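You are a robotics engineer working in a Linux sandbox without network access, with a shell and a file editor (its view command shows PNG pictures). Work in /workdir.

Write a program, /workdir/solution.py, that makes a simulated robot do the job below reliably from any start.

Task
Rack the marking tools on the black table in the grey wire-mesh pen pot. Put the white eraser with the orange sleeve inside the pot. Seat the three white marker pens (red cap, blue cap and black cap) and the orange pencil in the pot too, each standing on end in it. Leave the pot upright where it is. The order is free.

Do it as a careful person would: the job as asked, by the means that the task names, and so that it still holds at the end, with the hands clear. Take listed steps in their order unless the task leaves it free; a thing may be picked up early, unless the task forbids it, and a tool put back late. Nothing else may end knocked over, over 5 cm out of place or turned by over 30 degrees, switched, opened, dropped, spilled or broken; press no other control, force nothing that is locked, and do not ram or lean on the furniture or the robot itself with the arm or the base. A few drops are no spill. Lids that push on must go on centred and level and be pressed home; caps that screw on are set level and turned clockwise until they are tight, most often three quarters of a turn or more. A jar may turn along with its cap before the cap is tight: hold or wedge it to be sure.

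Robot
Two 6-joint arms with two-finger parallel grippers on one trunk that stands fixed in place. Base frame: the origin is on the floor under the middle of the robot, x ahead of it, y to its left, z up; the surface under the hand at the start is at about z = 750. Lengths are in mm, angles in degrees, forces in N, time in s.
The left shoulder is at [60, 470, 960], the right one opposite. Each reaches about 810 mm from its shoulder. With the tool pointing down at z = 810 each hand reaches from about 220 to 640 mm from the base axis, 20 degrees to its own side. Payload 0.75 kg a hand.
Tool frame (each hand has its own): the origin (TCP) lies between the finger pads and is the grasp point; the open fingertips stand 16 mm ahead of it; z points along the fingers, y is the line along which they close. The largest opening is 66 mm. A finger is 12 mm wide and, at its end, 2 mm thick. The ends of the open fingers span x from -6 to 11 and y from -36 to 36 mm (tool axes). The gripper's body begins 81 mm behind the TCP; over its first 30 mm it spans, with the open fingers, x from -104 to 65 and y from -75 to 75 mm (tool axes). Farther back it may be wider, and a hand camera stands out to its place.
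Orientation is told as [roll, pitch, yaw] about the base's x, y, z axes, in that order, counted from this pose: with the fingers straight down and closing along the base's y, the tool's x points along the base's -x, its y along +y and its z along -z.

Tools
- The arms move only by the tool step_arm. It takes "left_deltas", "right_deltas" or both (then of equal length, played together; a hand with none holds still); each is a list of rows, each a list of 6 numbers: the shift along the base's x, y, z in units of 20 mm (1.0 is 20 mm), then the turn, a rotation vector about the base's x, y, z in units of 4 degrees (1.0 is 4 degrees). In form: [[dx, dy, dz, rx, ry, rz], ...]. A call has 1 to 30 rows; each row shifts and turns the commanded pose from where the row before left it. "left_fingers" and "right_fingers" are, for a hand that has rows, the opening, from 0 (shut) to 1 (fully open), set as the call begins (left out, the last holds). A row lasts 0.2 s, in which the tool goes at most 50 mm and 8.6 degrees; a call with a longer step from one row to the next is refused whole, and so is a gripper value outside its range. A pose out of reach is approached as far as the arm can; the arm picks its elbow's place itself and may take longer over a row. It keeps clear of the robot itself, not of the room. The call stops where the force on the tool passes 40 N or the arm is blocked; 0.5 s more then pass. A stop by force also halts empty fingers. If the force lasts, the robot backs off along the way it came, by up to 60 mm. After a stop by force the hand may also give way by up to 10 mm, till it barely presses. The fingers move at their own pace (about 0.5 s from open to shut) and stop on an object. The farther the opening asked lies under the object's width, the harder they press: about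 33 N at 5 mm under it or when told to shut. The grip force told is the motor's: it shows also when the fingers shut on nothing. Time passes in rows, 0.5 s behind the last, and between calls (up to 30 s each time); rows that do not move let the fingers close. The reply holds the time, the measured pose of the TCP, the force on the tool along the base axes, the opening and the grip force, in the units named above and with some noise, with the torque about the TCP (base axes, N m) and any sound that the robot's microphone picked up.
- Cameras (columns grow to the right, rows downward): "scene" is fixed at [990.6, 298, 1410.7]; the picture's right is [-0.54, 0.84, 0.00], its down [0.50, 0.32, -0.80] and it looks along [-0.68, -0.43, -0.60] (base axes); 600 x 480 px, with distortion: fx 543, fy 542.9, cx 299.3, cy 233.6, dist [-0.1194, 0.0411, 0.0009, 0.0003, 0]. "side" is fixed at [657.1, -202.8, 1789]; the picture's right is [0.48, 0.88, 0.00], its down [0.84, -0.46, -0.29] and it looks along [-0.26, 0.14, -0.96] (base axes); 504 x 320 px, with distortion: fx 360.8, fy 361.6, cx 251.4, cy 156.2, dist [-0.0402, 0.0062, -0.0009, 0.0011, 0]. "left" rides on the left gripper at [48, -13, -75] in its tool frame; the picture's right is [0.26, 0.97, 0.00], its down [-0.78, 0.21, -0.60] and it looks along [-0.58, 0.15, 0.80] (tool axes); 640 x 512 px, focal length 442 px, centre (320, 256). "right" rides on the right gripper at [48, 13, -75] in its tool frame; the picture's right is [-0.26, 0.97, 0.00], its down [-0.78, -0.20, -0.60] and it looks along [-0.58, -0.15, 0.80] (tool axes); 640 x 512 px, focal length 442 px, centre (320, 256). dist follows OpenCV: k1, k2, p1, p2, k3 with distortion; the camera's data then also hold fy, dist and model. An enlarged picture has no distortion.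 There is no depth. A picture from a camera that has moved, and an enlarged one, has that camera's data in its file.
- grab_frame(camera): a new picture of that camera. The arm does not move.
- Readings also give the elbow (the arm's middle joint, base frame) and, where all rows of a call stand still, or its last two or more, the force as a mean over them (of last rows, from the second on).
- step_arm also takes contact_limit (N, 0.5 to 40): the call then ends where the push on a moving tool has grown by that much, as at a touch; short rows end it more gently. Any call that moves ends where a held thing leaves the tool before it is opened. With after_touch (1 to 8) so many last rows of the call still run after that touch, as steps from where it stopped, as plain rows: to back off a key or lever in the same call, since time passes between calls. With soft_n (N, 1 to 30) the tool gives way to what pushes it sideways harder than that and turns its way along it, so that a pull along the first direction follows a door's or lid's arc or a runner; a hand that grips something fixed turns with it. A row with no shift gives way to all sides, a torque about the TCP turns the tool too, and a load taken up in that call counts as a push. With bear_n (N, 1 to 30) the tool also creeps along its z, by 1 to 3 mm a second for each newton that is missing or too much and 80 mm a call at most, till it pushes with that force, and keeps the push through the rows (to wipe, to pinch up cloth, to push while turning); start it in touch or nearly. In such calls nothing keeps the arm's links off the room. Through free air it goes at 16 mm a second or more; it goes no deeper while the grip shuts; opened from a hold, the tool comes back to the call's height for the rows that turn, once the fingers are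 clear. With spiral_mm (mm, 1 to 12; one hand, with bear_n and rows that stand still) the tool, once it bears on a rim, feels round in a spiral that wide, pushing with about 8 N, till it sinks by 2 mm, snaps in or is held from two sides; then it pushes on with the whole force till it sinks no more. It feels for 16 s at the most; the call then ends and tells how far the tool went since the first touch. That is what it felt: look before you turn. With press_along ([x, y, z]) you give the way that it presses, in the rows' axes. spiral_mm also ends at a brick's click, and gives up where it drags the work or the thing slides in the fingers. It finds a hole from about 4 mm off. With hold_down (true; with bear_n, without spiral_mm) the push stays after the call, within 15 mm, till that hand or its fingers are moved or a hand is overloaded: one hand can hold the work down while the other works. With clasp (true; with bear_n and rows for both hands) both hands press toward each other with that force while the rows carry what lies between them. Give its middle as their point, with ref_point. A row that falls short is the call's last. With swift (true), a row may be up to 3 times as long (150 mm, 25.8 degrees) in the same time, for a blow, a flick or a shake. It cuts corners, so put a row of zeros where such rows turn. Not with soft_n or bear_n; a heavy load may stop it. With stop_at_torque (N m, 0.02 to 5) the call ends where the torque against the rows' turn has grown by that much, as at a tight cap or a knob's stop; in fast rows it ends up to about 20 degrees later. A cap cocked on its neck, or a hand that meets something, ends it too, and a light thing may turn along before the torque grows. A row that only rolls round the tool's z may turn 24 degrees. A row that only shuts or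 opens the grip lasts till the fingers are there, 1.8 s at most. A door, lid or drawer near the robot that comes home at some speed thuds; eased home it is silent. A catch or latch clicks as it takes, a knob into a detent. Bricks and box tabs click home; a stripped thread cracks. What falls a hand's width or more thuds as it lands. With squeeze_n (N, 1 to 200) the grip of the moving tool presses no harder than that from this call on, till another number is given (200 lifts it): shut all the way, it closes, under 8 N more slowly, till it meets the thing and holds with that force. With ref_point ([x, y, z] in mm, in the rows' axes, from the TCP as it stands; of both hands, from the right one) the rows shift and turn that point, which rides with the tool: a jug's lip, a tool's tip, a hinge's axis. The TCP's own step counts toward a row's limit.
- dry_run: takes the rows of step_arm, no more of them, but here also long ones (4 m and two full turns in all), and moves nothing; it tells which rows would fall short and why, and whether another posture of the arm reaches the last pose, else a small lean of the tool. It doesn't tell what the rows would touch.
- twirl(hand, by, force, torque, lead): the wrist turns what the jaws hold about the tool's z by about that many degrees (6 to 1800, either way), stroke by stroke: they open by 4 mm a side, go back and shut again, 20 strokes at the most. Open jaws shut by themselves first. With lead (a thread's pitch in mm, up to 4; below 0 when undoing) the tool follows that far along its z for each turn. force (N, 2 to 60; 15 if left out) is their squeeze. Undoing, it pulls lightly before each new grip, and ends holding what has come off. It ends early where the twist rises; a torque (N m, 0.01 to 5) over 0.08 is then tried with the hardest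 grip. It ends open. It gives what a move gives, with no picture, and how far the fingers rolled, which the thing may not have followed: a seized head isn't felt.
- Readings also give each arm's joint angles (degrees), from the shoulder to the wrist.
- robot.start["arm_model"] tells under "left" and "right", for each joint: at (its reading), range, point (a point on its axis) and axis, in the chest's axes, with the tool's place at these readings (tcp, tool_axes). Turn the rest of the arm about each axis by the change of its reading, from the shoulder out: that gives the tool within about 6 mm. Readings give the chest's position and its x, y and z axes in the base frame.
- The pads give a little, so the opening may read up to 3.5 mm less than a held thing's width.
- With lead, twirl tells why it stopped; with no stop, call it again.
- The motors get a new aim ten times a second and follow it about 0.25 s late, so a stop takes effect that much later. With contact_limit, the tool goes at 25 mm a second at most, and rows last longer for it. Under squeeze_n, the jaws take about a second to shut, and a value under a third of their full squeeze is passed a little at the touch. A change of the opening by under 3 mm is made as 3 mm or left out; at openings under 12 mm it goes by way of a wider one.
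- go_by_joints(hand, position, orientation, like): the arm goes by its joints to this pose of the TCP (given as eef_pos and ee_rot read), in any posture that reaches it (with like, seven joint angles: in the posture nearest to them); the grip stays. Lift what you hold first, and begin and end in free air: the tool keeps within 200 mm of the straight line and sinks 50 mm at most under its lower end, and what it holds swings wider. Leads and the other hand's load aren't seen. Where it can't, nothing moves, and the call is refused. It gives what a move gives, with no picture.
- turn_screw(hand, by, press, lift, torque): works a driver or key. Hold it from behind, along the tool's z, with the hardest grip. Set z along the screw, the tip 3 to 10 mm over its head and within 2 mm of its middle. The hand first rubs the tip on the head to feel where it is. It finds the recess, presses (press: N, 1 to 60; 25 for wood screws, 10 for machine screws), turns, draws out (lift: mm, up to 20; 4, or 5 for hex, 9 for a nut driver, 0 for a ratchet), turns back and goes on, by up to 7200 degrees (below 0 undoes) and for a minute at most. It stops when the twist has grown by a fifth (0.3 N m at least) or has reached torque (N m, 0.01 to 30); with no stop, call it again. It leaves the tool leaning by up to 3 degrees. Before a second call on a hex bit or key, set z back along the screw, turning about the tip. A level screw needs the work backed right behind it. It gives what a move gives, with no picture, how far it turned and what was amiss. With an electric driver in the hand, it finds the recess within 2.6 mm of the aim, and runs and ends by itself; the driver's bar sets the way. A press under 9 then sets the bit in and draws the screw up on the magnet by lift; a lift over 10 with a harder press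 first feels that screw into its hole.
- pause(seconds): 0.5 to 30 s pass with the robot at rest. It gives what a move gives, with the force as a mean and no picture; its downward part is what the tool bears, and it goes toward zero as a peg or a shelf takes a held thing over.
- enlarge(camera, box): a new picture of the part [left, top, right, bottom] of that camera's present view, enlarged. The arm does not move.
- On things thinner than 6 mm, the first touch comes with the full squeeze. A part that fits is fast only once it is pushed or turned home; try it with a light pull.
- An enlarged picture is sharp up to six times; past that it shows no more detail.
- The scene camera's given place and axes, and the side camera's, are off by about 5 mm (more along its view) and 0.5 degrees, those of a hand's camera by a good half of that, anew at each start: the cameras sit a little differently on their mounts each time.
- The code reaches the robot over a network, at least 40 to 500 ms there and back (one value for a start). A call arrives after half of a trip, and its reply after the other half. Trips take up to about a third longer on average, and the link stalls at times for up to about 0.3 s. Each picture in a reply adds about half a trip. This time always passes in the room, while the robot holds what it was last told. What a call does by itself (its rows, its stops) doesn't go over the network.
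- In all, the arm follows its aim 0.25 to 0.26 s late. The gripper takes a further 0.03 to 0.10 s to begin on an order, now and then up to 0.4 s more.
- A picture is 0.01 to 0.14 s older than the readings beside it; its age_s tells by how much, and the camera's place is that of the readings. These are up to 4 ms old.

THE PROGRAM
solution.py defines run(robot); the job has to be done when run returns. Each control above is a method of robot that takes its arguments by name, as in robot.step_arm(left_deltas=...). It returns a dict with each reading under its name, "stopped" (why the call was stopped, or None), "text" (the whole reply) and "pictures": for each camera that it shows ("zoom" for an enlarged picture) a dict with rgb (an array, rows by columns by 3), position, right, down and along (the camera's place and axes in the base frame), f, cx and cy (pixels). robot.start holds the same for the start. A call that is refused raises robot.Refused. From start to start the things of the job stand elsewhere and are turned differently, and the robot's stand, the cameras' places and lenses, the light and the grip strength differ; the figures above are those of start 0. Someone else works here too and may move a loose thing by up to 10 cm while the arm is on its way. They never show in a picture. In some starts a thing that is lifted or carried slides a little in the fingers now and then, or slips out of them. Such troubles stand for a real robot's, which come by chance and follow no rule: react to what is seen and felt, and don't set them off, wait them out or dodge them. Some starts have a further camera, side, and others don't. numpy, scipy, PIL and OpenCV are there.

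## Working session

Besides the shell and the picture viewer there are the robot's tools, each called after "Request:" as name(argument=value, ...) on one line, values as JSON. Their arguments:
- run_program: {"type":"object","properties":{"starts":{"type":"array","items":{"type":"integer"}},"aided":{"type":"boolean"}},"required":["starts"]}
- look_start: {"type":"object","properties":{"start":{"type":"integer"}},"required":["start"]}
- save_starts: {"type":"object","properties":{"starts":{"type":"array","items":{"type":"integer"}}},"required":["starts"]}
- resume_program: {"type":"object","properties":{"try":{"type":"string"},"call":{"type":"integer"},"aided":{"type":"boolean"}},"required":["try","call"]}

Start 0 reads:
t: 0.0
left_eef_pos: [289.0, 26.6, 1076.7]
left_ee_rot: [0.6, 0.4, -0.1]
left_ft_force: [0.5, 0.5, -0.3]
left_ft_torque: [-0.01, -0.01, 0.04]
left_gripper_width: 66.0
left_finger_force: 0.0
left_joint angles: [62.7, 34.9, 0.0, 34.7, 0.2, 111.1, 62.6]
left_elbow: [161.0, 274.0, 1172.0]
right_eef_pos: [387.5, -272.8, 1071.5]
right_ee_rot: [-0.2, 0.5, 0.0]
right_ft_force: [-0.3, 0.0, 0.6]
right_ft_torque: [-0.02, 0.0, -0.02]
right_gripper_width: 66.0
right_finger_force: 0.1
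right_joint angles: [31.0, 4.8, 0.0, 81.8, 0.1, 93.9, 30.9]
right_elbow: [131.9, -426.0, 1253.9]
chest position: [-0.0, -0.1, 960.0]
chest axes: [[1.0, -0.0002, 0.0], [0.0002, 1.0, 0.0], [0.0, 0.0, 1.0]]
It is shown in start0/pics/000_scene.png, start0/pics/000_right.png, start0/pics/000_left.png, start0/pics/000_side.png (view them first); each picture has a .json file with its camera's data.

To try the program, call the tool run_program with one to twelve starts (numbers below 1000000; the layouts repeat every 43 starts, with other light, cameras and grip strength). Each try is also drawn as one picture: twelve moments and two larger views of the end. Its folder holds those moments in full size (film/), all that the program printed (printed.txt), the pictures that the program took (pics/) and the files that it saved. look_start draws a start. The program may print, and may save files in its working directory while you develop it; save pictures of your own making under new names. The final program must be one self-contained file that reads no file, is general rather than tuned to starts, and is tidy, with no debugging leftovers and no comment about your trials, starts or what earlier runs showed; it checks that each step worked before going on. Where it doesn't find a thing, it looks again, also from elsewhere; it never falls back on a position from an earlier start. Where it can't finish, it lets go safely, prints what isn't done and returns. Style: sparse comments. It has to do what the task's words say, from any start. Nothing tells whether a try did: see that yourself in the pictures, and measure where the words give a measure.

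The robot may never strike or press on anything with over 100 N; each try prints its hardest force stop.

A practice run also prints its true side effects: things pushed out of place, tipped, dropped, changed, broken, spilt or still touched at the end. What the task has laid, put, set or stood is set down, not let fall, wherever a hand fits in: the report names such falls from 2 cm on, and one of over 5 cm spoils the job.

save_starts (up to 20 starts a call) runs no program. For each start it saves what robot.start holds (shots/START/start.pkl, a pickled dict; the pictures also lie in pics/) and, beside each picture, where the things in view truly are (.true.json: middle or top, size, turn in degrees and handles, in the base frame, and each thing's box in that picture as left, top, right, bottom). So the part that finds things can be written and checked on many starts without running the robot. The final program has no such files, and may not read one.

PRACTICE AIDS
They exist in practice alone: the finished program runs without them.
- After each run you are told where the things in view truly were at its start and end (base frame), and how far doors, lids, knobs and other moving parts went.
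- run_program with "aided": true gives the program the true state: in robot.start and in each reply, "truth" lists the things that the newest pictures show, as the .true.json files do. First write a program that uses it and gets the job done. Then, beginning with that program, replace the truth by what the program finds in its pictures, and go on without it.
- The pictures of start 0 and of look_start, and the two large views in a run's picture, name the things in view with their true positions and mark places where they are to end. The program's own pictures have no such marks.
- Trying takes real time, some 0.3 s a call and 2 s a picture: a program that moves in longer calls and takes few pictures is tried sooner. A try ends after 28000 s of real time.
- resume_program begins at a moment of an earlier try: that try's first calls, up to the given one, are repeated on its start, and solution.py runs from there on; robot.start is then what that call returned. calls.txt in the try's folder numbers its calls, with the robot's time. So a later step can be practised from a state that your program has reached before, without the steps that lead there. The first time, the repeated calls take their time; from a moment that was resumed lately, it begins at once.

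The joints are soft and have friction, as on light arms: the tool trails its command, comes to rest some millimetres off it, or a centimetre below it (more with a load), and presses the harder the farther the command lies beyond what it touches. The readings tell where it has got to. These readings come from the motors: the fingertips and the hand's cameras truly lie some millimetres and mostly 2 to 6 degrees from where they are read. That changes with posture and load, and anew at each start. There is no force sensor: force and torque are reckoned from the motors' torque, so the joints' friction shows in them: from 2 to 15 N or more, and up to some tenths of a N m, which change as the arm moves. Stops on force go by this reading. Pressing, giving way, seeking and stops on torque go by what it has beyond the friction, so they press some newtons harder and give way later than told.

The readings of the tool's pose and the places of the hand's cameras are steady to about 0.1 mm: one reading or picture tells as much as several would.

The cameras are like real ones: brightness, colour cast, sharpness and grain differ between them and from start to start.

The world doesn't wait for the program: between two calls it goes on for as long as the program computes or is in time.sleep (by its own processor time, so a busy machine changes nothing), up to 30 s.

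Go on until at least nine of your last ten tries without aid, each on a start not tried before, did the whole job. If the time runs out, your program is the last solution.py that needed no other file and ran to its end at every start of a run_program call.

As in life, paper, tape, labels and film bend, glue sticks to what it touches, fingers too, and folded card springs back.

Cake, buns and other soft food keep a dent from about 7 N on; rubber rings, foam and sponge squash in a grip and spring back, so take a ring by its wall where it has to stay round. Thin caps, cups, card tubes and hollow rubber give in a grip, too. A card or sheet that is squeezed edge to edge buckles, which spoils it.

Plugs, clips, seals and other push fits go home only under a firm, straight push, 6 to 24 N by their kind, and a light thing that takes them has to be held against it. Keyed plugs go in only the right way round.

```bash
cd /workdir; ls -laR . | head -60; cat start0/pics/*.json; nproc; free -g; python3 -V; pip list 2>/dev/null
```

```text
.:
total 16
drwxr-xr-x  4 agent agent 4096 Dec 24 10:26 .
drwxr-xr-x 22 root  root  4096 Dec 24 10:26 ..
drwxr-xr-x  2 agent agent 4096 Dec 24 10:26 pics
drwxr-xr-x  3 agent agent 4096 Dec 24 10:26 start0

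./pics:
total 8
drwxr-xr-x 2 agent agent 4096 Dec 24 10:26 .
drwxr-xr-x 4 agent agent 4096 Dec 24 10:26 ..

./start0:
total 12
drwxr-xr-x 3 agent agent 4096 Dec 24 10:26 .
drwxr-xr-x 4 agent agent 4096 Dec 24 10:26 ..
drwxr-xr-x 2 agent agent 4096 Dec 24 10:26 pics

./start0/pics:
total 1396
drwxr-xr-x 2 agent agent   4096 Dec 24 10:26 .
drwxr-xr-x 3 agent agent   4096 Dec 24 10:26 ..
-rw-r--r-- 1 agent agent    192 Jan  1  1970 000_left.json
-rw-r--r-- 1 agent agent 372401 Jan  1  1970 000_left.png
-rw-r--r-- 1 agent agent    198 Jan  1  1970 000_right.json
-rw-r--r-- 1 agent agent 387952 Jan  1  1970 000_right.png
-rw-r--r-- 1 agent agent    273 Jan  1  1970 000_scene.json
-rw-r--r-- 1 agent agent 398890 Jan  1  1970 000_scene.png
-rw-r--r-- 1 agent agent    274 Jan  1  1970 000_side.json
-rw-r--r-- 1 agent agent 240274 Jan  1  1970 000_side.png
{"position": [240.6, 13.9, 1151.0], "right": [-0.2526, 0.9675, 0.013], "down": [0.7808, 0.1958, 0.5933], "along": [0.5715, 0.16, -0.8049], "f": 441.9, "cx": 320.0, "cy": 256.0, "age_s": 0.037}{"position": [340.3, -258.7, 1146.2], "right": [0.256, 0.9667, -0.0047], "down": [0.7802, -0.2038, 0.5915], "along": [0.5707, -0.1551, -0.8063], "f": 441.9, "cx": 320.0, "cy": 256.0, "age_s": 0.045}{"position": [990.6, 298.0, 1410.7], "right": [-0.5405, 0.8413, 0.0], "down": [0.5022, 0.3227, -0.8023], "along": [-0.675, -0.4337, -0.5969], "f": 543.0, "cx": 299.3, "cy": 233.6, "fy": 542.9, "dist": [-0.1194, 0.0411, 0.0009, 0.0003, 0], "model": "radial", "age_s": 0.096}{"position": [657.1, -202.8, 1789.0], "right": [0.4825, 0.8759, 0.0], "down": [0.837, -0.4611, -0.2945], "along": [-0.2579, 0.1421, -0.9557], "f": 360.8, "cx": 251.4, "cy": 156.2, "fy": 361.6, "dist": [-0.0402, 0.0062, -0.0009, 0.0011, 0], "model": "radial", "age_s": 0.104}2
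               total        used        free      shared  buff/cache   available
Mem:               3           0           3           0           0           3
Swap:              0           0           0
Python 3.13.15
```

View /workdir/start0/pics/000_scene.png

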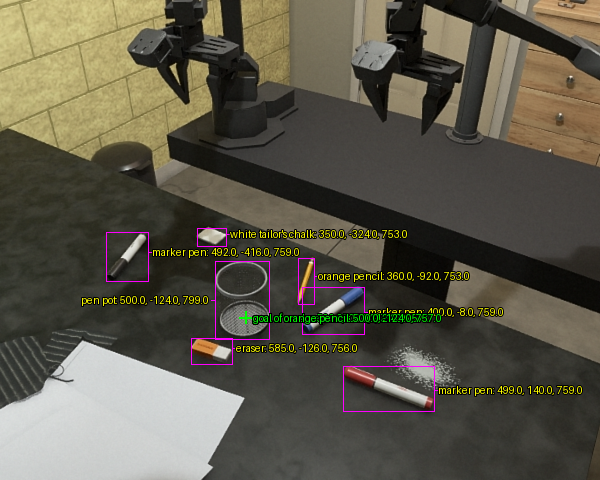

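View /workdir/start0/pics/000_right.png

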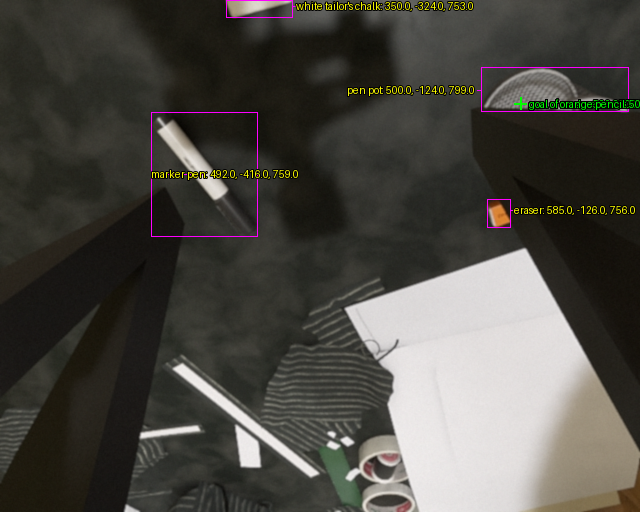

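View /workdir/start0/pics/000_left.png

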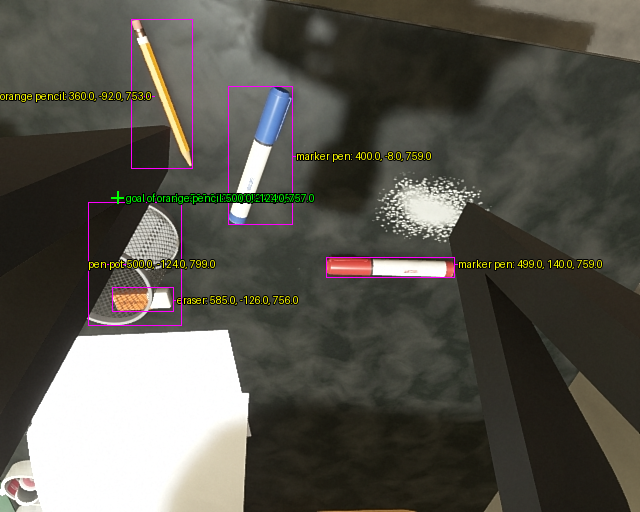

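View /workdir/start0/pics/000_side.png

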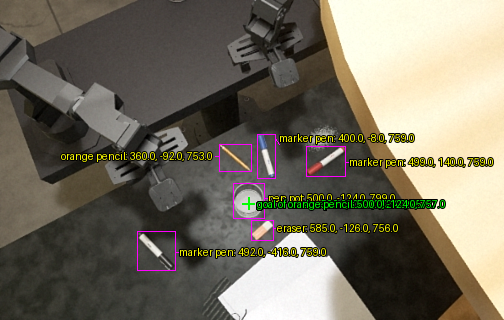

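Request:
save_starts(starts=[0,1,2,3,4,5,6,7,8,9,10,11,12,13,14,15,16,17,18,19])

```text
shots/0: start.pkl, pics/000_scene.true.json, pics/000_right.true.json, pics/000_left.true.json, pics/000_side.true.json
shots/1: start.pkl, pics/000_scene.true.json, pics/000_right.true.json, pics/000_left.true.json, pics/000_side.true.json
shots/2: start.pkl, pics/000_scene.true.json, pics/000_right.true.json, pics/000_left.true.json, pics/000_side.true.json
shots/3: start.pkl, pics/000_scene.true.json, pics/000_right.true.json, pics/000_left.true.json, pics/000_side.true.json
shots/4: start.pkl, pics/000_scene.true.json, pics/000_right.true.json, pics/000_left.true.json, pics/000_side.true.json
shots/5: start.pkl, pics/000_scene.true.json, pics/000_right.true.json, pics/000_left.true.json, pics/000_side.true.json
shots/6: start.pkl, pics/000_scene.true.json, pics/000_right.true.json, pics/000_left.true.json, pics/000_side.true.json
shots/7: start.pkl, pics/000_scene.true.json, pics/000_right.true.json, pics/000_left.true.json, pics/000_side.true.json
shots/8: start.pkl, pics/000_scene.true.json, pics/000_right.true.json, pics/000_left.true.json, pics/000_side.true.json
shots/9: start.pkl, pics/000_scene.true.json, pics/000_right.true.json, pics/000_left.true.json, pics/000_side.true.json
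shots/10: start.pkl, pics/000_scene.true.json, pics/000_right.true.json, pics/000_left.true.json, pics/000_side.true.json
shots/11: start.pkl, pics/000_scene.true.json, pics/000_right.true.json, pics/000_left.true.json, pics/000_side.true.json
shots/12: start.pkl, pics/000_scene.true.json, pics/000_right.true.json, pics/000_left.true.json, pics/000_side.true.json
shots/13: start.pkl, pics/000_scene.true.json, pics/000_right.true.json, pics/000_left.true.json, pics/000_side.true.json
shots/14: start.pkl, pics/000_scene.true.json, pics/000_right.true.json, pics/000_left.true.json, pics/000_side.true.json
shots/15: start.pkl, pics/000_scene.true.json, pics/000_right.true.json, pics/000_left.true.json, pics/000_side.true.json
shots/16: start.pkl, pics/000_scene.true.json, pics/000_right.true.json, pics/000_left.true.json, pics/000_side.true.json
shots/17: start.pkl, pics/000_scene.true.json, pics/000_right.true.json, pics/000_left.true.json, pics/000_side.true.json
shots/18: start.pkl, pics/000_scene.true.json, pics/000_right.true.json, pics/000_left.true.json, pics/000_side.true.json
shots/19: start.pkl, pics/000_scene.true.json, pics/000_right.true.json, pics/000_left.true.json, pics/000_side.true.json
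```

```bash
cd /workdir; python3 -c "
import pickle, json
s=pickle.load(open('shots/0/start.pkl','rb'))
for k,v in s.items():
    if k=='pictures':
        for c,p in v.items(): print(c,{a:(b.shape if a=='rgb' else b) for a,b in p.items()})
    else: print(k, repr(v))
"; cat shots/0/pics/000_scene.true.json
```

```text
stopped None
text 't: 0.0\nleft_eef_pos: [289.0, 26.6, 1076.7]\nleft_ee_rot: [0.6, 0.4, -0.1]\nleft_ft_force: [0.5, 0.5, -0.3]\nleft_ft_torque: [-0.01, -0.01, 0.04]\nleft_gripper_width: 66.0\nleft_finger_force: 0.0\nleft_joint angles: [62.7, 34.9, 0.0, 34.7, 0.2, 111.1, 62.6]\nleft_elbow: [161.0, 274.0, 1172.0]\nright_eef_pos: [387.5, -272.8, 1071.5]\nright_ee_rot: [-0.2, 0.5, 0.0]\nright_ft_force: [-0.3, 0.0, 0.6]\nright_ft_torque: [-0.02, 0.0, -0.02]\nright_gripper_width: 66.0\nright_finger_force: 0.1\nright_joint angles: [31.0, 4.8, 0.0, 81.8, 0.1, 93.9, 30.9]\nright_elbow: [131.9, -426.0, 1253.9]\nchest position: [-0.0, -0.1, 960.0]\nchest axes: [[1.0, -0.0002, 0.0], [0.0002, 1.0, 0.0], [0.0, 0.0, 1.0]]'
t 0.0
left_eef_pos [289.0, 26.6, 1076.7]
left_ee_rot [0.6, 0.4, -0.1]
left_ft_force [0.5, 0.5, -0.3]
left_ft_torque [-0.01, -0.01, 0.04]
left_gripper_width 66.0
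left_finger_force 0.0
left_joint angles [62.7, 34.9, 0.0, 34.7, 0.2, 111.1, 62.6]
left_elbow [161.0, 274.0, 1172.0]
right_eef_pos [387.5, -272.8, 1071.5]
right_ee_rot [-0.2, 0.5, 0.0]
right_ft_force [-0.3, 0.0, 0.6]
right_ft_torque [-0.02, 0.0, -0.02]
right_gripper_width 66.0
right_finger_force 0.1
right_joint angles [31.0, 4.8, 0.0, 81.8, 0.1, 93.9, 30.9]
right_elbow [131.9, -426.0, 1253.9]
chest position [-0.0, -0.1, 960.0]
chest axes [[1.0, -0.0002, 0.0], [0.0002, 1.0, 0.0], [0.0, 0.0, 1.0]]
scene {'position': array([ 990.6,  298. , 1410.7]), 'right': array([-0.5405,  0.8413,  0.    ]), 'down': array([ 0.5022,  0.3227, -0.8023]), 'along': array([-0.675 , -0.4337, -0.5969]), 'f': 543.0, 'cx': 299.3, 'cy': 233.6, 'fy': 542.9, 'dist': array([-0.1194,  0.0411,  0.0009,  0.0003,  0.    ]), 'model': 'radial', 'age_s': 0.096, 'rgb': (480, 600, 3)}
right {'position': array([ 340.3, -258.7, 1146.2]), 'right': array([ 0.256 ,  0.9667, -0.0047]), 'down': array([ 0.7802, -0.2038,  0.5915]), 'along': array([ 0.5707, -0.1551, -0.8063]), 'f': 441.9, 'cx': 320.0, 'cy': 256.0, 'age_s': 0.045, 'rgb': (512, 640, 3)}
left {'position': array([ 240.6,   13.9, 1151. ]), 'right': array([-0.2526,  0.9675,  0.013 ]), 'down': array([0.7808, 0.1958, 0.5933]), 'along': array([ 0.5715,  0.16  , -0.8049]), 'f': 441.9, 'cx': 320.0, 'cy': 256.0, 'age_s': 0.037, 'rgb': (512, 640, 3)}
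side {'position': array([ 657.1, -202.8, 1789. ]), 'right': array([0.4825, 0.8759, 0.    ]), 'down': array([ 0.837 , -0.4611, -0.2945]), 'along': array([-0.2579,  0.1421, -0.9557]), 'f': 360.8, 'cx': 251.4, 'cy': 156.2, 'fy': 361.6, 'dist': array([-0.0402,  0.0062, -0.0009,  0.0011,  0.    ]), 'model': 'radial', 'age_s': 0.104, 'rgb': (320, 504, 3)}
arm_model {'left': {'at': [62.66, 34.92, 0.0, 34.71, 0.16, 111.14, 62.56], 'range': [[-175.0, 175.0], [-104.0, 70.0], [0.0, 0.0], [2.0, 178.0], [-175.0, 175.0], [-105.0, 126.0], [-175.0, 175.0]], 'point': [[60.0, 470.0, -48.1], [60.0, 470.0, 0.0], [60.0, 470.0, 0.0], [161.3, 274.1, 211.9], [247.4, 107.5, 281.5], [290.5, 24.3, 316.3], [289.6, 25.4, 211.6]], 'axis': [[0.0, 0.0, -1.0], [0.8883, 0.4593, 0.0], [0.0, 0.0, 0.0], [0.8883, 0.4593, 0.0], [-0.4306, 0.8327, -0.3482], [0.8887, 0.4584, -0.0026], [0.0084, -0.0107, 0.9999]], 'slides': [False, False, False, False, False, False, False], 'tcp': [288.9, 26.4, 116.6], 'tool_axes': [[-1.0, 0.0019, 0.0077], [0.002, 0.9999, 0.0107], [-0.0076, 0.0107, -0.9999]]}, 'right': {'at': [31.02, 4.84, 0.0, 81.84, 0.07, 93.87, 30.92], 'range': [[-175.0, 175.0], [-104.0, 70.0], [0.0, 0.0], [2.0, 178.0], [-175.0, 175.0], [-105.0, 126.0], [-175.0, 175.0]], 'point': [[60.0, -470.0, -48.0], [60.0, -470.0, 0.0], [60.0, -470.0, 0.0], [132.5, -426.4, 293.9], [303.6, -323.5, 305.5], [389.2, -272.1, 311.3], [388.3, -272.5, 206.6]], 'axis': [[0.0, 0.0, 1.0], [-0.5153, 0.857, 0.0], [0.0, 0.0, 0.0], [-0.5153, 0.857, 0.0], [0.8556, 0.5144, 0.0579], [-0.5153, 0.857, 0.0012], [-0.0087, -0.0039, -1.0]], 'slides': [False, False, False, False, False, False, False], 'tcp': [387.5, -272.8, 111.6], 'tool_axes': [[-1.0, -0.001, 0.008], [-0.001, 1.0, -0.0039], [-0.008, -0.0039, -1.0]]}}
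{"time_s": 0.0, "things": [{"name": "eraser", "centre": [585.0, -126.0, 756.0], "size": [62.0, 22.0, 12.0], "yaw": 102.0, "tilt": 0, "foot_top_z": [750.0, 762.0], "box": [191, 338, 232, 364]}, {"name": "pen pot", "centre": [500.0, -124.0, 799.0], "size": [80.0, 80.0, 98.0], "yaw": -90.0, "tilt": 0, "foot_top_z": [750.0, 848.0], "box": [215, 261, 269, 339]}, {"name": "marker pen", "centre": [499.0, 140.0, 759.0], "size": [135.0, 20.0, 18.0], "yaw": -84.0, "tilt": 0, "foot_top_z": [750.0, 768.0], "box": [343, 366, 434, 411]}, {"name": "marker pen", "centre": [400.0, -8.0, 759.0], "size": [135.0, 20.0, 18.0], "yaw": 166.0, "tilt": 0, "foot_top_z": [750.0, 768.0], "box": [302, 287, 364, 334]}, {"name": "marker pen", "centre": [492.0, -416.0, 759.0], "size": [135.0, 20.0, 18.0], "yaw": 19.0, "tilt": 0, "foot_top_z": [750.0, 768.0], "box": [106, 232, 148, 281]}, {"name": "orange pencil", "centre": [360.0, -92.0, 753.0], "size": [128.0, 8.0, 7.0], "yaw": 20.0, "tilt": 0, "foot_top_z": [750.0, 757.0], "box": [298, 258, 314, 304]}, {"name": "white tailor's chalk", "centre": [350.0, -324.0, 753.0], "size": [50.0, 38.0, 7.0], "yaw": -90.0, "tilt": 0, "foot_top_z": [750.0, 757.0], "box": [197, 228, 226, 246]}]}
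```

Request:
save_starts(starts=[20,21,22,23,24,25,26,27,28,29])

```text
shots/20: start.pkl, pics/000_scene.true.json, pics/000_right.true.json, pics/000_left.true.json, pics/000_side.true.json
shots/21: start.pkl, pics/000_scene.true.json, pics/000_right.true.json, pics/000_left.true.json, pics/000_side.true.json
shots/22: start.pkl, pics/000_scene.true.json, pics/000_right.true.json, pics/000_left.true.json, pics/000_side.true.json
shots/23: start.pkl, pics/000_scene.true.json, pics/000_right.true.json, pics/000_left.true.json, pics/000_side.true.json
shots/24: start.pkl, pics/000_scene.true.json, pics/000_right.true.json, pics/000_left.true.json, pics/000_side.true.json
shots/25: start.pkl, pics/000_scene.true.json, pics/000_right.true.json, pics/000_left.true.json, pics/000_side.true.json
shots/26: start.pkl, pics/000_scene.true.json, pics/000_right.true.json, pics/000_left.true.json, pics/000_side.true.json
shots/27: start.pkl, pics/000_scene.true.json, pics/000_right.true.json, pics/000_left.true.json, pics/000_side.true.json
shots/28: start.pkl, pics/000_scene.true.json, pics/000_right.true.json, pics/000_left.true.json, pics/000_side.true.json
shots/29: start.pkl, pics/000_scene.true.json, pics/000_right.true.json, pics/000_left.true.json, pics/000_side.true.json
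```

```bash
cd /workdir; cat > lay.py <<'E'
import pickle, json, glob, numpy as np, cv2
for i in range(30):
    s=pickle.load(open(f'shots/{i}/start.pkl','rb'))
    th={}
    for f in glob.glob(f'shots/{i}/pics/*.true.json'):
        for t in json.load(open(f))['things']:
            th[(t['name'],tuple(t['centre']))]=t
    print(i, 'side' in s, s['left_eef_pos'], s['right_eef_pos'], s['chest position'], s['scene']['position'], s['scene']['rgb'].shape)
    print('   ', '; '.join(f"{k[0][:6]} {[int(x) for x in k[1]]} {int(t['yaw'])} {[int(x) for x in t['size']]}" for k,t in sorted(th.items())))
ims=[cv2.resize(cv2.imread(f'shots/{i}/pics/000_scene.png'),(600,480)) for i in range(30)]
for j in range(0,30,6):
    cv2.imwrite(f'/tmp/m{j}.jpg',np.vstack([np.hstack(ims[j:j+3]),np.hstack(ims[j+3:j+6])]))
E
python3 lay.py
```

```text
Traceback (most recent call last):
  File "/workdir/lay.py", line 8, in <module>
    print(i, 'side' in s, s['left_eef_pos'], s['right_eef_pos'], s['chest position'], s['scene']['position'], s['scene']['rgb'].shape)
                                                                                      ~^^^^^^^^^
KeyError: 'scene'
```

View /tmp/m0.jpg

```text
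The path /tmp/m0.jpg does not exist. Please provide a valid path.
```

View /tmp/m6.jpg

```text
The path /tmp/m6.jpg does not exist. Please provide a valid path.
```

```bash
cd /workdir; sed -i "s/'side' in s,/'side' in s['pictures'],/; s/s\['scene'\]/s['pictures']['scene']/g" lay.py; python3 lay.py
```

```text
0 True [289.0, 26.6, 1076.7] [387.5, -272.8, 1071.5] [-0.0, -0.1, 960.0] [ 990.6  298.  1410.7] (480, 600, 3)
    eraser [585, -126, 756] 102 [62, 22, 12]; marker [400, -8, 759] 166 [135, 20, 18]; marker [492, -416, 759] 19 [135, 20, 18]; marker [499, 140, 759] -84 [135, 20, 18]; orange [360, -92, 753] 20 [128, 8, 7]; pen po [500, -124, 799] -90 [80, 80, 98]; white  [350, -324, 753] -90 [50, 38, 7]
1 True [311.0, 169.4, 1105.0] [328.7, -132.3, 1034.3] [0.2, -0.2, 960.1] [ 910.5  -23.8 1543.9] (480, 600, 3)
    eraser [555, -109, 756] 82 [62, 22, 12]; marker [356, -208, 759] 1 [135, 20, 18]; marker [395, 285, 759] 52 [135, 20, 18]; marker [561, 199, 759] 13 [135, 20, 18]; orange [255, -13, 753] 71 [128, 8, 7]; pen po [450, 112, 799] -90 [80, 80, 98]; white  [300, -88, 753] -90 [50, 38, 7]
2 True [364.4, 418.1, 1134.3] [408.6, -571.4, 1018.7] [-0.1, -0.0, 959.9] [ 908.3 -519.5 1685.9] (480, 600, 3)
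    eraser [503, 48, 756] 143 [62, 22, 12]; marker [383, -48, 759] 88 [135, 20, 18]; marker [397, 365, 759] 147 [135, 20, 18]; marker [543, 408, 759] -88 [135, 20, 18]; narrow [727, -627, 754] -152 [84, 84, 8]; orange [267, 274, 753] -127 [128, 8, 7]; pen po [486, 239, 799] 14 [80, 80, 98]
3 True [293.2, 412.4, 1113.4] [396.3, -470.1, 1036.6] [-0.1, -0.1, 959.9] [ 975.1 -324.3 1581.6] (480, 600, 3)Traceback (most recent call last):
  File "/workdir/lay.py", line 9, in <module>
    print('   ', '; '.join(f"{k[0][:6]} {[int(x) for x in k[1]]} {int(t['yaw'])} {[int(x) for x in t['size']]}" for k,t in sorted(th.items())))
                 ~~~~~~~~~^^^^^^^^^^^^^^^^^^^^^^^^^^^^^^^^^^^^^^^^^^^^^^^^^^^^^^^^^^^^^^^^^^^^^^^^^^^^^^^^^^^^^^^^^^^^^^^^^^^^^^^^^^^^^^^^^^^^
  File "/workdir/lay.py", line 9, in <genexpr>
    print('   ', '; '.join(f"{k[0][:6]} {[int(x) for x in k[1]]} {int(t['yaw'])} {[int(x) for x in t['size']]}" for k,t in sorted(th.items())))
                                                                      ~^^^^^^^
KeyError: 'yaw'
```

View /tmp/m0.jpg

```text
The path /tmp/m0.jpg does not exist. Please provide a valid path.
```

View /tmp/m6.jpg

```text
The path /tmp/m6.jpg does not exist. Please provide a valid path.
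```

```bash
cd /workdir; sed -i "s/int(t\['yaw'\])/t.get('yaw')/; s/k\[0\]\[:6\]/k[0][:12]/; s/t\['size'\]/t.get('size',[])/" lay.py; python3 lay.py
```

```text
0 True [289.0, 26.6, 1076.7] [387.5, -272.8, 1071.5] [-0.0, -0.1, 960.0] [ 990.6  298.  1410.7] (480, 600, 3)
    eraser [585, -126, 756] 102.0 [62, 22, 12]; marker pen [400, -8, 759] 166.0 [135, 20, 18]; marker pen [492, -416, 759] 19.0 [135, 20, 18]; marker pen [499, 140, 759] -84.0 [135, 20, 18]; orange penci [360, -92, 753] 20.0 [128, 8, 7]; pen pot [500, -124, 799] -90.0 [80, 80, 98]; white tailor [350, -324, 753] -90.0 [50, 38, 7]
1 True [311.0, 169.4, 1105.0] [328.7, -132.3, 1034.3] [0.2, -0.2, 960.1] [ 910.5  -23.8 1543.9] (480, 600, 3)
    eraser [555, -109, 756] 82.0 [62, 22, 12]; marker pen [356, -208, 759] 1.0 [135, 20, 18]; marker pen [395, 285, 759] 52.0 [135, 20, 18]; marker pen [561, 199, 759] 13.0 [135, 20, 18]; orange penci [255, -13, 753] 71.0 [128, 8, 7]; pen pot [450, 112, 799] -90.0 [80, 80, 98]; white tailor [300, -88, 753] -90.0 [50, 38, 7]
2 True [364.4, 418.1, 1134.3] [408.6, -571.4, 1018.7] [-0.1, -0.0, 959.9] [ 908.3 -519.5 1685.9] (480, 600, 3)
    eraser [503, 48, 756] 143.0 [62, 22, 12]; marker pen [383, -48, 759] 88.0 [135, 20, 18]; marker pen [397, 365, 759] 147.0 [135, 20, 18]; marker pen [543, 408, 759] -88.0 [135, 20, 18]; narrow tape  [727, -627, 754] -152.0 [84, 84, 8]; orange penci [267, 274, 753] -127.0 [128, 8, 7]; pen pot [486, 239, 799] 14.0 [80, 80, 98]
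3 True [293.2, 412.4, 1113.4] [396.3, -470.1, 1036.6] [-0.1, -0.1, 959.9] [ 975.1 -324.3 1581.6] (480, 600, 3)
    curl of rave [702, -303, 755] None []; eraser [532, 120, 756] -24.0 [62, 22, 12]; marker pen [243, 350, 759] 81.0 [135, 20, 18]; marker pen [434, 87, 759] -85.0 [135, 20, 18]; marker pen [452, 356, 759] -86.0 [135, 20, 18]; narrow cloth [665, -329, 751] None []; orange penci [350, 197, 753] -41.0 [128, 8, 7]; pen pot [569, 245, 799] -97.0 [80, 80, 98]
4 True [283.3, 365.4, 1098.3] [396.1, -469.8, 1036.6] [-0.1, 0.2, 959.9] [ 644.2 -528.5 1721.6] (480, 600, 3)
    eraser [384, 100, 756] 107.0 [62, 22, 12]; marker pen [312, 354, 759] -42.0 [135, 20, 18]; marker pen [510, -37, 759] -112.0 [135, 20, 18]; marker pen [559, 375, 759] 29.0 [135, 20, 18]; narrow cloth [665, -329, 751] None []; orange penci [302, 207, 753] 117.0 [128, 8, 7]; pen pot [442, 229, 799] -52.0 [80, 80, 98]
5 True [287.3, 41.3, 1066.4] [382.5, -336.3, 1082.2] [0.1, 0.0, 960.0] [ 966.4  165.7 1452. ] (480, 600, 3)
    eraser [385, -333, 756] 95.0 [62, 22, 12]; marker pen [270, -428, 759] -90.0 [135, 20, 18]; marker pen [422, 70, 759] 167.0 [135, 20, 18]; marker pen [601, 50, 759] 59.0 [135, 20, 18]; narrow cloth [665, -379, 751] None []; orange penci [325, -83, 753] 94.0 [128, 8, 7]; pen pot [450, -180, 799] -90.0 [80, 80, 98]; white tailor [300, -380, 753] -90.0 [50, 38, 7]
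6 True [272.4, 227.3, 1159.0] [289.3, 17.0, 1031.5] [-0.3, 0.2, 960.1] [ 788.5 -397.3 1454.2] (480, 600, 3)
    eraser [470, 104, 756] 4.0 [62, 22, 12]; marker pen [274, 339, 759] 151.0 [135, 20, 18]; marker pen [419, -138, 759] 47.0 [135, 20, 18]; marker pen [611, 249, 759] 117.0 [135, 20, 18]; orange penci [311, 251, 753] 163.0 [128, 8, 7]; pen pot [462, 193, 799] -156.0 [80, 80, 98]; white tailor [300, -29, 753] -90.0 [50, 38, 7]
7 True [288.8, 349.9, 1113.4] [290.0, -11.2, 1060.7] [-0.0, 0.1, 960.0] [-203.2  413.5 1522.8] (480, 600, 3)
    eraser [383, 111, 756] -161.0 [62, 22, 12]; marker pen [281, 327, 759] -84.0 [135, 20, 18]; marker pen [403, -124, 759] -112.0 [135, 20, 18]; marker pen [414, 331, 759] -91.0 [135, 20, 18]; orange penci [373, 196, 753] -143.0 [128, 8, 7]; pen pot [532, 161, 799] 104.0 [80, 80, 98]; white tailor [250, -39, 753] -90.0 [50, 38, 7]
8 True [307.2, 284.1, 1091.8] [353.8, -19.4, 1028.4] [-0.1, -0.1, 960.1] [ 802.6 -392.6 1470.2] (480, 600, 3)
    eraser [519, -26, 756] 153.0 [62, 22, 12]; marker pen [265, 354, 759] -58.0 [135, 20, 18]; marker pen [460, 62, 759] -162.0 [135, 20, 18]; marker pen [610, 368, 759] 95.0 [135, 20, 18]; orange penci [336, 195, 753] -140.0 [128, 8, 7]; pen pot [464, 238, 799] 82.0 [80, 80, 98]; white tailor [300, 5, 753] -90.0 [50, 38, 7]
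9 True [341.0, 364.3, 1144.5] [290.0, -11.4, 1079.3] [-0.1, -0.2, 960.0] [ 688.8  819.1 1434.3] (480, 600, 3)
    eraser [578, 165, 756] 173.0 [62, 22, 12]; marker pen [365, -73, 759] 105.0 [135, 20, 18]; marker pen [390, 366, 759] -98.0 [135, 20, 18]; marker pen [602, 403, 759] 166.0 [135, 20, 18]; orange penci [268, 62, 753] 41.0 [128, 8, 7]; pen pot [499, 266, 799] -106.0 [80, 80, 98]; white tailor [300, -12, 753] -90.0 [50, 38, 7]
10 True [290.0, 10.9, 1032.0] [350.0, -374.2, 1071.6] [-0.2, 0.1, 959.8] [ 946.6 -382.8 1436. ] (480, 600, 3)
    curl of rave [652, -353, 755] None []; eraser [464, -377, 756] -6.0 [62, 22, 12]; frayed cloth [659, -332, 756] None []; marker pen [292, -402, 759] 83.0 [135, 20, 18]; marker pen [299, 93, 759] 46.0 [135, 20, 18]; marker pen [483, 7, 759] -116.0 [135, 20, 18]; narrow cloth [615, -379, 751] None []; orange penci [280, -162, 753] -69.0 [128, 8, 7]; pen pot [400, -192, 799] -90.0 [80, 80, 98]; white tailor [250, -392, 753] -90.0 [50, 38, 7]
11 True [290.3, -8.6, 1032.3] [320.9, -337.1, 1089.4] [0.0, 0.1, 960.2] [ 835.8 -382.7 1567. ] (480, 600, 3)
    eraser [400, -343, 756] -52.0 [62, 22, 12]; marker pen [313, -57, 759] 79.0 [135, 20, 18]; marker pen [466, -363, 759] 88.0 [135, 20, 18]; marker pen [489, 81, 759] -16.0 [135, 20, 18]; narrow cloth [615, -329, 751] None []; orange penci [221, -54, 753] 141.0 [128, 8, 7]; pen pot [400, -121, 799] -90.0 [80, 80, 98]; white tailor [250, -321, 753] -90.0 [50, 38, 7]
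12 True [284.5, 306.6, 1156.4] [394.7, -610.5, 1019.6] [0.0, -0.0, 960.0] [ 733.2 -771.8 1584.5] (480, 600, 3)
    eraser [546, 49, 756] 2.0 [62, 22, 12]; marker pen [337, 368, 759] -119.0 [135, 20, 18]; marker pen [438, -59, 759] -172.0 [135, 20, 18]; marker pen [564, 326, 759] 149.0 [135, 20, 18]; narrow cloth [615, -329, 751] None []; narrow tape  [677, -677, 754] -152.0 [84, 84, 8]; orange penci [272, 147, 753] -11.0 [128, 8, 7]; pen pot [398, 105, 799] -177.0 [80, 80, 98]
13 True [304.2, 287.2, 1163.7] [289.9, 4.6, 1031.8] [-0.1, 0.0, 960.0] [ 918.3  989.6 1565.3] (480, 600, 3)
    eraser [583, 157, 756] 41.0 [62, 22, 12]; marker pen [303, -92, 759] -7.0 [135, 20, 18]; marker pen [389, 291, 759] 161.0 [135, 20, 18]; marker pen [597, 320, 759] 161.0 [135, 20, 18]; orange penci [307, 65, 753] -53.0 [128, 8, 7]; pen pot [456, 128, 799] -123.0 [80, 80, 98]; white tailor [300, -29, 753] -90.0 [50, 38, 7]
14 True [266.6, 114.0, 1096.9] [315.1, -162.5, 1110.3] [-0.0, -0.1, 959.9] [ 300.5  603.1 1457.8] (480, 600, 3)
    eraser [420, -127, 756] -152.0 [62, 22, 12]; marker pen [417, -251, 759] 135.0 [135, 20, 18]; marker pen [441, 196, 759] -124.0 [135, 20, 18]; marker pen [601, 77, 759] 72.0 [135, 20, 18]; orange penci [387, 31, 753] -130.0 [128, 8, 7]; pen pot [500, 35, 799] -54.0 [80, 80, 98]; white tailor [350, -146, 753] -90.0 [50, 38, 7]
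15 True [347.3, 70.7, 1032.7] [350.8, -227.9, 1059.1] [-0.0, 0.3, 960.1] [ 876.1  360.8 1491.5] (480, 600, 3)
    eraser [503, -232, 756] 2.0 [62, 22, 12]; marker pen [325, 87, 759] 5.0 [135, 20, 18]; marker pen [462, -130, 759] -63.0 [135, 20, 18]; marker pen [594, 123, 759] 13.0 [135, 20, 18]; orange penci [235, -177, 753] -87.0 [128, 8, 7]; pen pot [493, 43, 799] -88.0 [80, 80, 98]; white tailor [300, -269, 753] -90.0 [50, 38, 7]
16 True [346.8, 73.4, 1033.0] [299.0, -190.3, 1100.4] [0.0, -0.1, 960.0] [ 849.  -500.3 1414.4] (480, 600, 3)
    eraser [367, -205, 756] 175.0 [62, 22, 12]; marker pen [395, 78, 759] -133.0 [135, 20, 18]; marker pen [457, -268, 759] -167.0 [135, 20, 18]; marker pen [563, 156, 759] -137.0 [135, 20, 18]; orange penci [301, -63, 753] 88.0 [128, 8, 7]; pen pot [450, -61, 799] -90.0 [80, 80, 98]; white tailor [300, -261, 753] -90.0 [50, 38, 7]
17 True [332.6, 254.3, 1082.8] [285.0, -53.8, 1068.8] [0.0, 0.1, 959.9] [ 500.7 -480.1 1560.1] (480, 600, 3)
    eraser [578, 66, 756] -106.0 [62, 22, 12]; marker pen [365, -163, 759] -68.0 [135, 20, 18]; marker pen [383, 338, 759] 51.0 [135, 20, 18]; marker pen [531, 308, 759] -150.0 [135, 20, 18]; orange penci [363, 10, 753] 174.0 [128, 8, 7]; pen pot [630, 172, 799] -138.0 [80, 80, 98]; white tailor [350, -67, 753] -90.0 [50, 38, 7]
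18 True [335.3, 389.2, 1079.4] [353.3, -26.8, 1031.9] [-0.1, -0.0, 960.2] [ 987.6  434.6 1352.7] (480, 600, 3)
    eraser [493, -52, 756] 73.0 [62, 22, 12]; marker pen [278, 375, 759] 104.0 [135, 20, 18]; marker pen [332, 67, 759] 17.0 [135, 20, 18]; marker pen [501, 277, 759] 176.0 [135, 20, 18]; orange penci [340, 150, 753] 17.0 [128, 8, 7]; pen pot [580, 186, 799] 9.0 [80, 80, 98]; white tailor [300, -1, 753] -90.0 [50, 38, 7]
19 True [347.4, 69.1, 1032.1] [395.3, -287.5, 1062.6] [-0.0, 0.1, 960.2] [ 910.8 -356.8 1557.1] (480, 600, 3)
    eraser [537, -352, 756] 154.0 [62, 22, 12]; marker pen [421, -214, 759] -84.0 [135, 20, 18]; marker pen [423, -25, 759] -12.0 [135, 20, 18]; marker pen [587, 99, 759] 98.0 [135, 20, 18]; narrow cloth [715, -329, 751] None []; orange penci [328, -264, 753] 163.0 [128, 8, 7]; pen pot [500, -124, 799] -90.0 [80, 80, 98]; white tailor [350, -324, 753] -90.0 [50, 38, 7]
20 True [367.3, 291.5, 1070.7] [281.6, -68.2, 1073.8] [-0.2, -0.1, 960.0] [ 515.7 -378.5 1632.5] (480, 600, 3)
    eraser [529, -32, 756] -76.0 [62, 22, 12]; marker pen [443, 317, 759] -129.0 [135, 20, 18]; marker pen [588, -51, 759] -103.0 [135, 20, 18]; marker pen [712, 240, 759] 177.0 [135, 20, 18]; orange penci [381, 46, 753] 20.0 [128, 8, 7]; pen pot [581, 128, 799] -154.0 [80, 80, 98]; white tailor [386, -100, 753] -90.0 [50, 38, 7]
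21 True [280.1, 76.0, 1057.1] [330.6, -256.9, 1099.6] [-0.1, -0.2, 960.1] [ 264.2  613.  1392.9] (480, 600, 3)
    eraser [593, -215, 756] 79.0 [62, 22, 12]; marker pen [438, -372, 759] 56.0 [135, 20, 18]; marker pen [479, 81, 759] -106.0 [135, 20, 18]; marker pen [555, 139, 759] 109.0 [135, 20, 18]; orange penci [388, -142, 753] 106.0 [128, 8, 7]; pen pot [500, -104, 799] -90.0 [80, 80, 98]; white tailor [350, -304, 753] -90.0 [50, 38, 7]
22 True [324.1, 142.9, 1033.9] [338.1, -104.3, 1032.9] [0.0, -0.0, 960.0] [ 989.4  259.1 1449.6] (480, 600, 3)
    eraser [537, -218, 756] 128.0 [62, 22, 12]; marker pen [295, 225, 759] 8.0 [135, 20, 18]; marker pen [421, -145, 759] -123.0 [135, 20, 18]; marker pen [589, 213, 759] -51.0 [135, 20, 18]; orange penci [291, -14, 753] 55.0 [128, 8, 7]; pen pot [455, 41, 799] -165.0 [80, 80, 98]; white tailor [330, -150, 753] -90.0 [50, 38, 7]
23 True [264.7, 119.3, 1080.0] [276.8, -86.9, 1095.4] [0.2, -0.1, 960.1] [ 806.5 -401.2 1631.7] (480, 600, 3)
    eraser [488, -127, 756] -162.0 [62, 22, 12]; marker pen [252, 142, 759] -101.0 [135, 20, 18]; marker pen [464, -232, 759] -136.0 [135, 20, 18]; marker pen [632, 258, 759] -23.0 [135, 20, 18]; orange penci [339, -11, 753] 114.0 [128, 8, 7]; pen pot [519, 162, 799] -10.0 [80, 80, 98]; white tailor [300, -129, 753] -90.0 [50, 38, 7]
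24 True [300.2, 189.0, 1111.1] [281.8, -69.6, 1074.9] [0.0, -0.1, 959.9] [ 882.  -379.7 1466.4] (480, 600, 3)
    eraser [505, -91, 756] -133.0 [62, 22, 12]; marker pen [352, 368, 759] 111.0 [135, 20, 18]; marker pen [452, -188, 759] -149.0 [135, 20, 18]; marker pen [587, 240, 759] -20.0 [135, 20, 18]; orange penci [374, 82, 753] -150.0 [128, 8, 7]; pen pot [529, 111, 799] 92.0 [80, 80, 98]; white tailor [335, -100, 753] -90.0 [50, 38, 7]
25 True [302.8, 184.3, 1128.4] [288.2, -36.9, 1082.3] [-0.3, -0.2, 959.9] [ 640.6 -429.5 1595.3] (480, 600, 3)
    eraser [482, -11, 756] -5.0 [62, 22, 12]; marker pen [276, 299, 759] -137.0 [135, 20, 18]; marker pen [351, -230, 759] 24.0 [135, 20, 18]; marker pen [540, 286, 759] -56.0 [135, 20, 18]; orange penci [373, 79, 753] -40.0 [128, 8, 7]; pen pot [573, 90, 799] -107.0 [80, 80, 98]; white tailor [300, -109, 753] -90.0 [50, 38, 7]
26 True [345.3, 79.8, 1032.0] [312.6, -165.9, 1064.6] [-0.1, 0.1, 960.1] [ 302.5 -710.1 1557.7] (480, 600, 3)
    eraser [532, -206, 756] 94.0 [62, 22, 12]; marker pen [421, 152, 759] 62.0 [135, 20, 18]; marker pen [532, -315, 759] -41.0 [135, 20, 18]; marker pen [556, 125, 759] -73.0 [135, 20, 18]; orange penci [373, -144, 753] 62.0 [128, 8, 7]; pen pot [500, -78, 799] -90.0 [80, 80, 98]; white tailor [350, -278, 753] -90.0 [50, 38, 7]
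27 True [267.1, 113.2, 1096.6] [275.9, -89.7, 1077.4] [0.1, -0.1, 960.0] [ 955.2 -343.1 1415.2] (480, 600, 3)
    eraser [484, -30, 756] -66.0 [62, 22, 12]; marker pen [296, 255, 759] -85.0 [135, 20, 18]; marker pen [371, -293, 759] -114.0 [135, 20, 18]; marker pen [511, 236, 759] 46.0 [135, 20, 18]; orange penci [300, -103, 753] 47.0 [128, 8, 7]; pen pot [400, -11, 799] -90.0 [80, 80, 98]; white tailor [250, -211, 753] -90.0 [50, 38, 7]
28 True [270.8, 104.4, 1074.3] [331.2, -125.3, 1034.2] [0.0, 0.0, 960.0] [ 705.   598.  1457.5] (480, 600, 3)
    eraser [504, -201, 756] 49.0 [62, 22, 12]; marker pen [406, 292, 759] 141.0 [135, 20, 18]; marker pen [428, -249, 759] -98.0 [135, 20, 18]; marker pen [602, 208, 759] 113.0 [135, 20, 18]; orange penci [296, -51, 753] 172.0 [128, 8, 7]; pen pot [484, 72, 799] -63.0 [80, 80, 98]; white tailor [300, -166, 753] -90.0 [50, 38, 7]
29 True [414.1, 387.7, 1070.0] [289.7, -7.7, 1032.4] [0.1, -0.2, 960.0] [ 990.6 -524.  1703.2] (480, 600, 3)
    eraser [403, 86, 756] -169.0 [62, 22, 12]; marker pen [326, 352, 759] -106.0 [135, 20, 18]; marker pen [359, -111, 759] 144.0 [135, 20, 18]; marker pen [564, 346, 759] 141.0 [135, 20, 18]; orange penci [266, 91, 753] 24.0 [128, 8, 7]; pen pot [537, 149, 799] -130.0 [80, 80, 98]; white tailor [300, -36, 753] -90.0 [50, 38, 7]
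```

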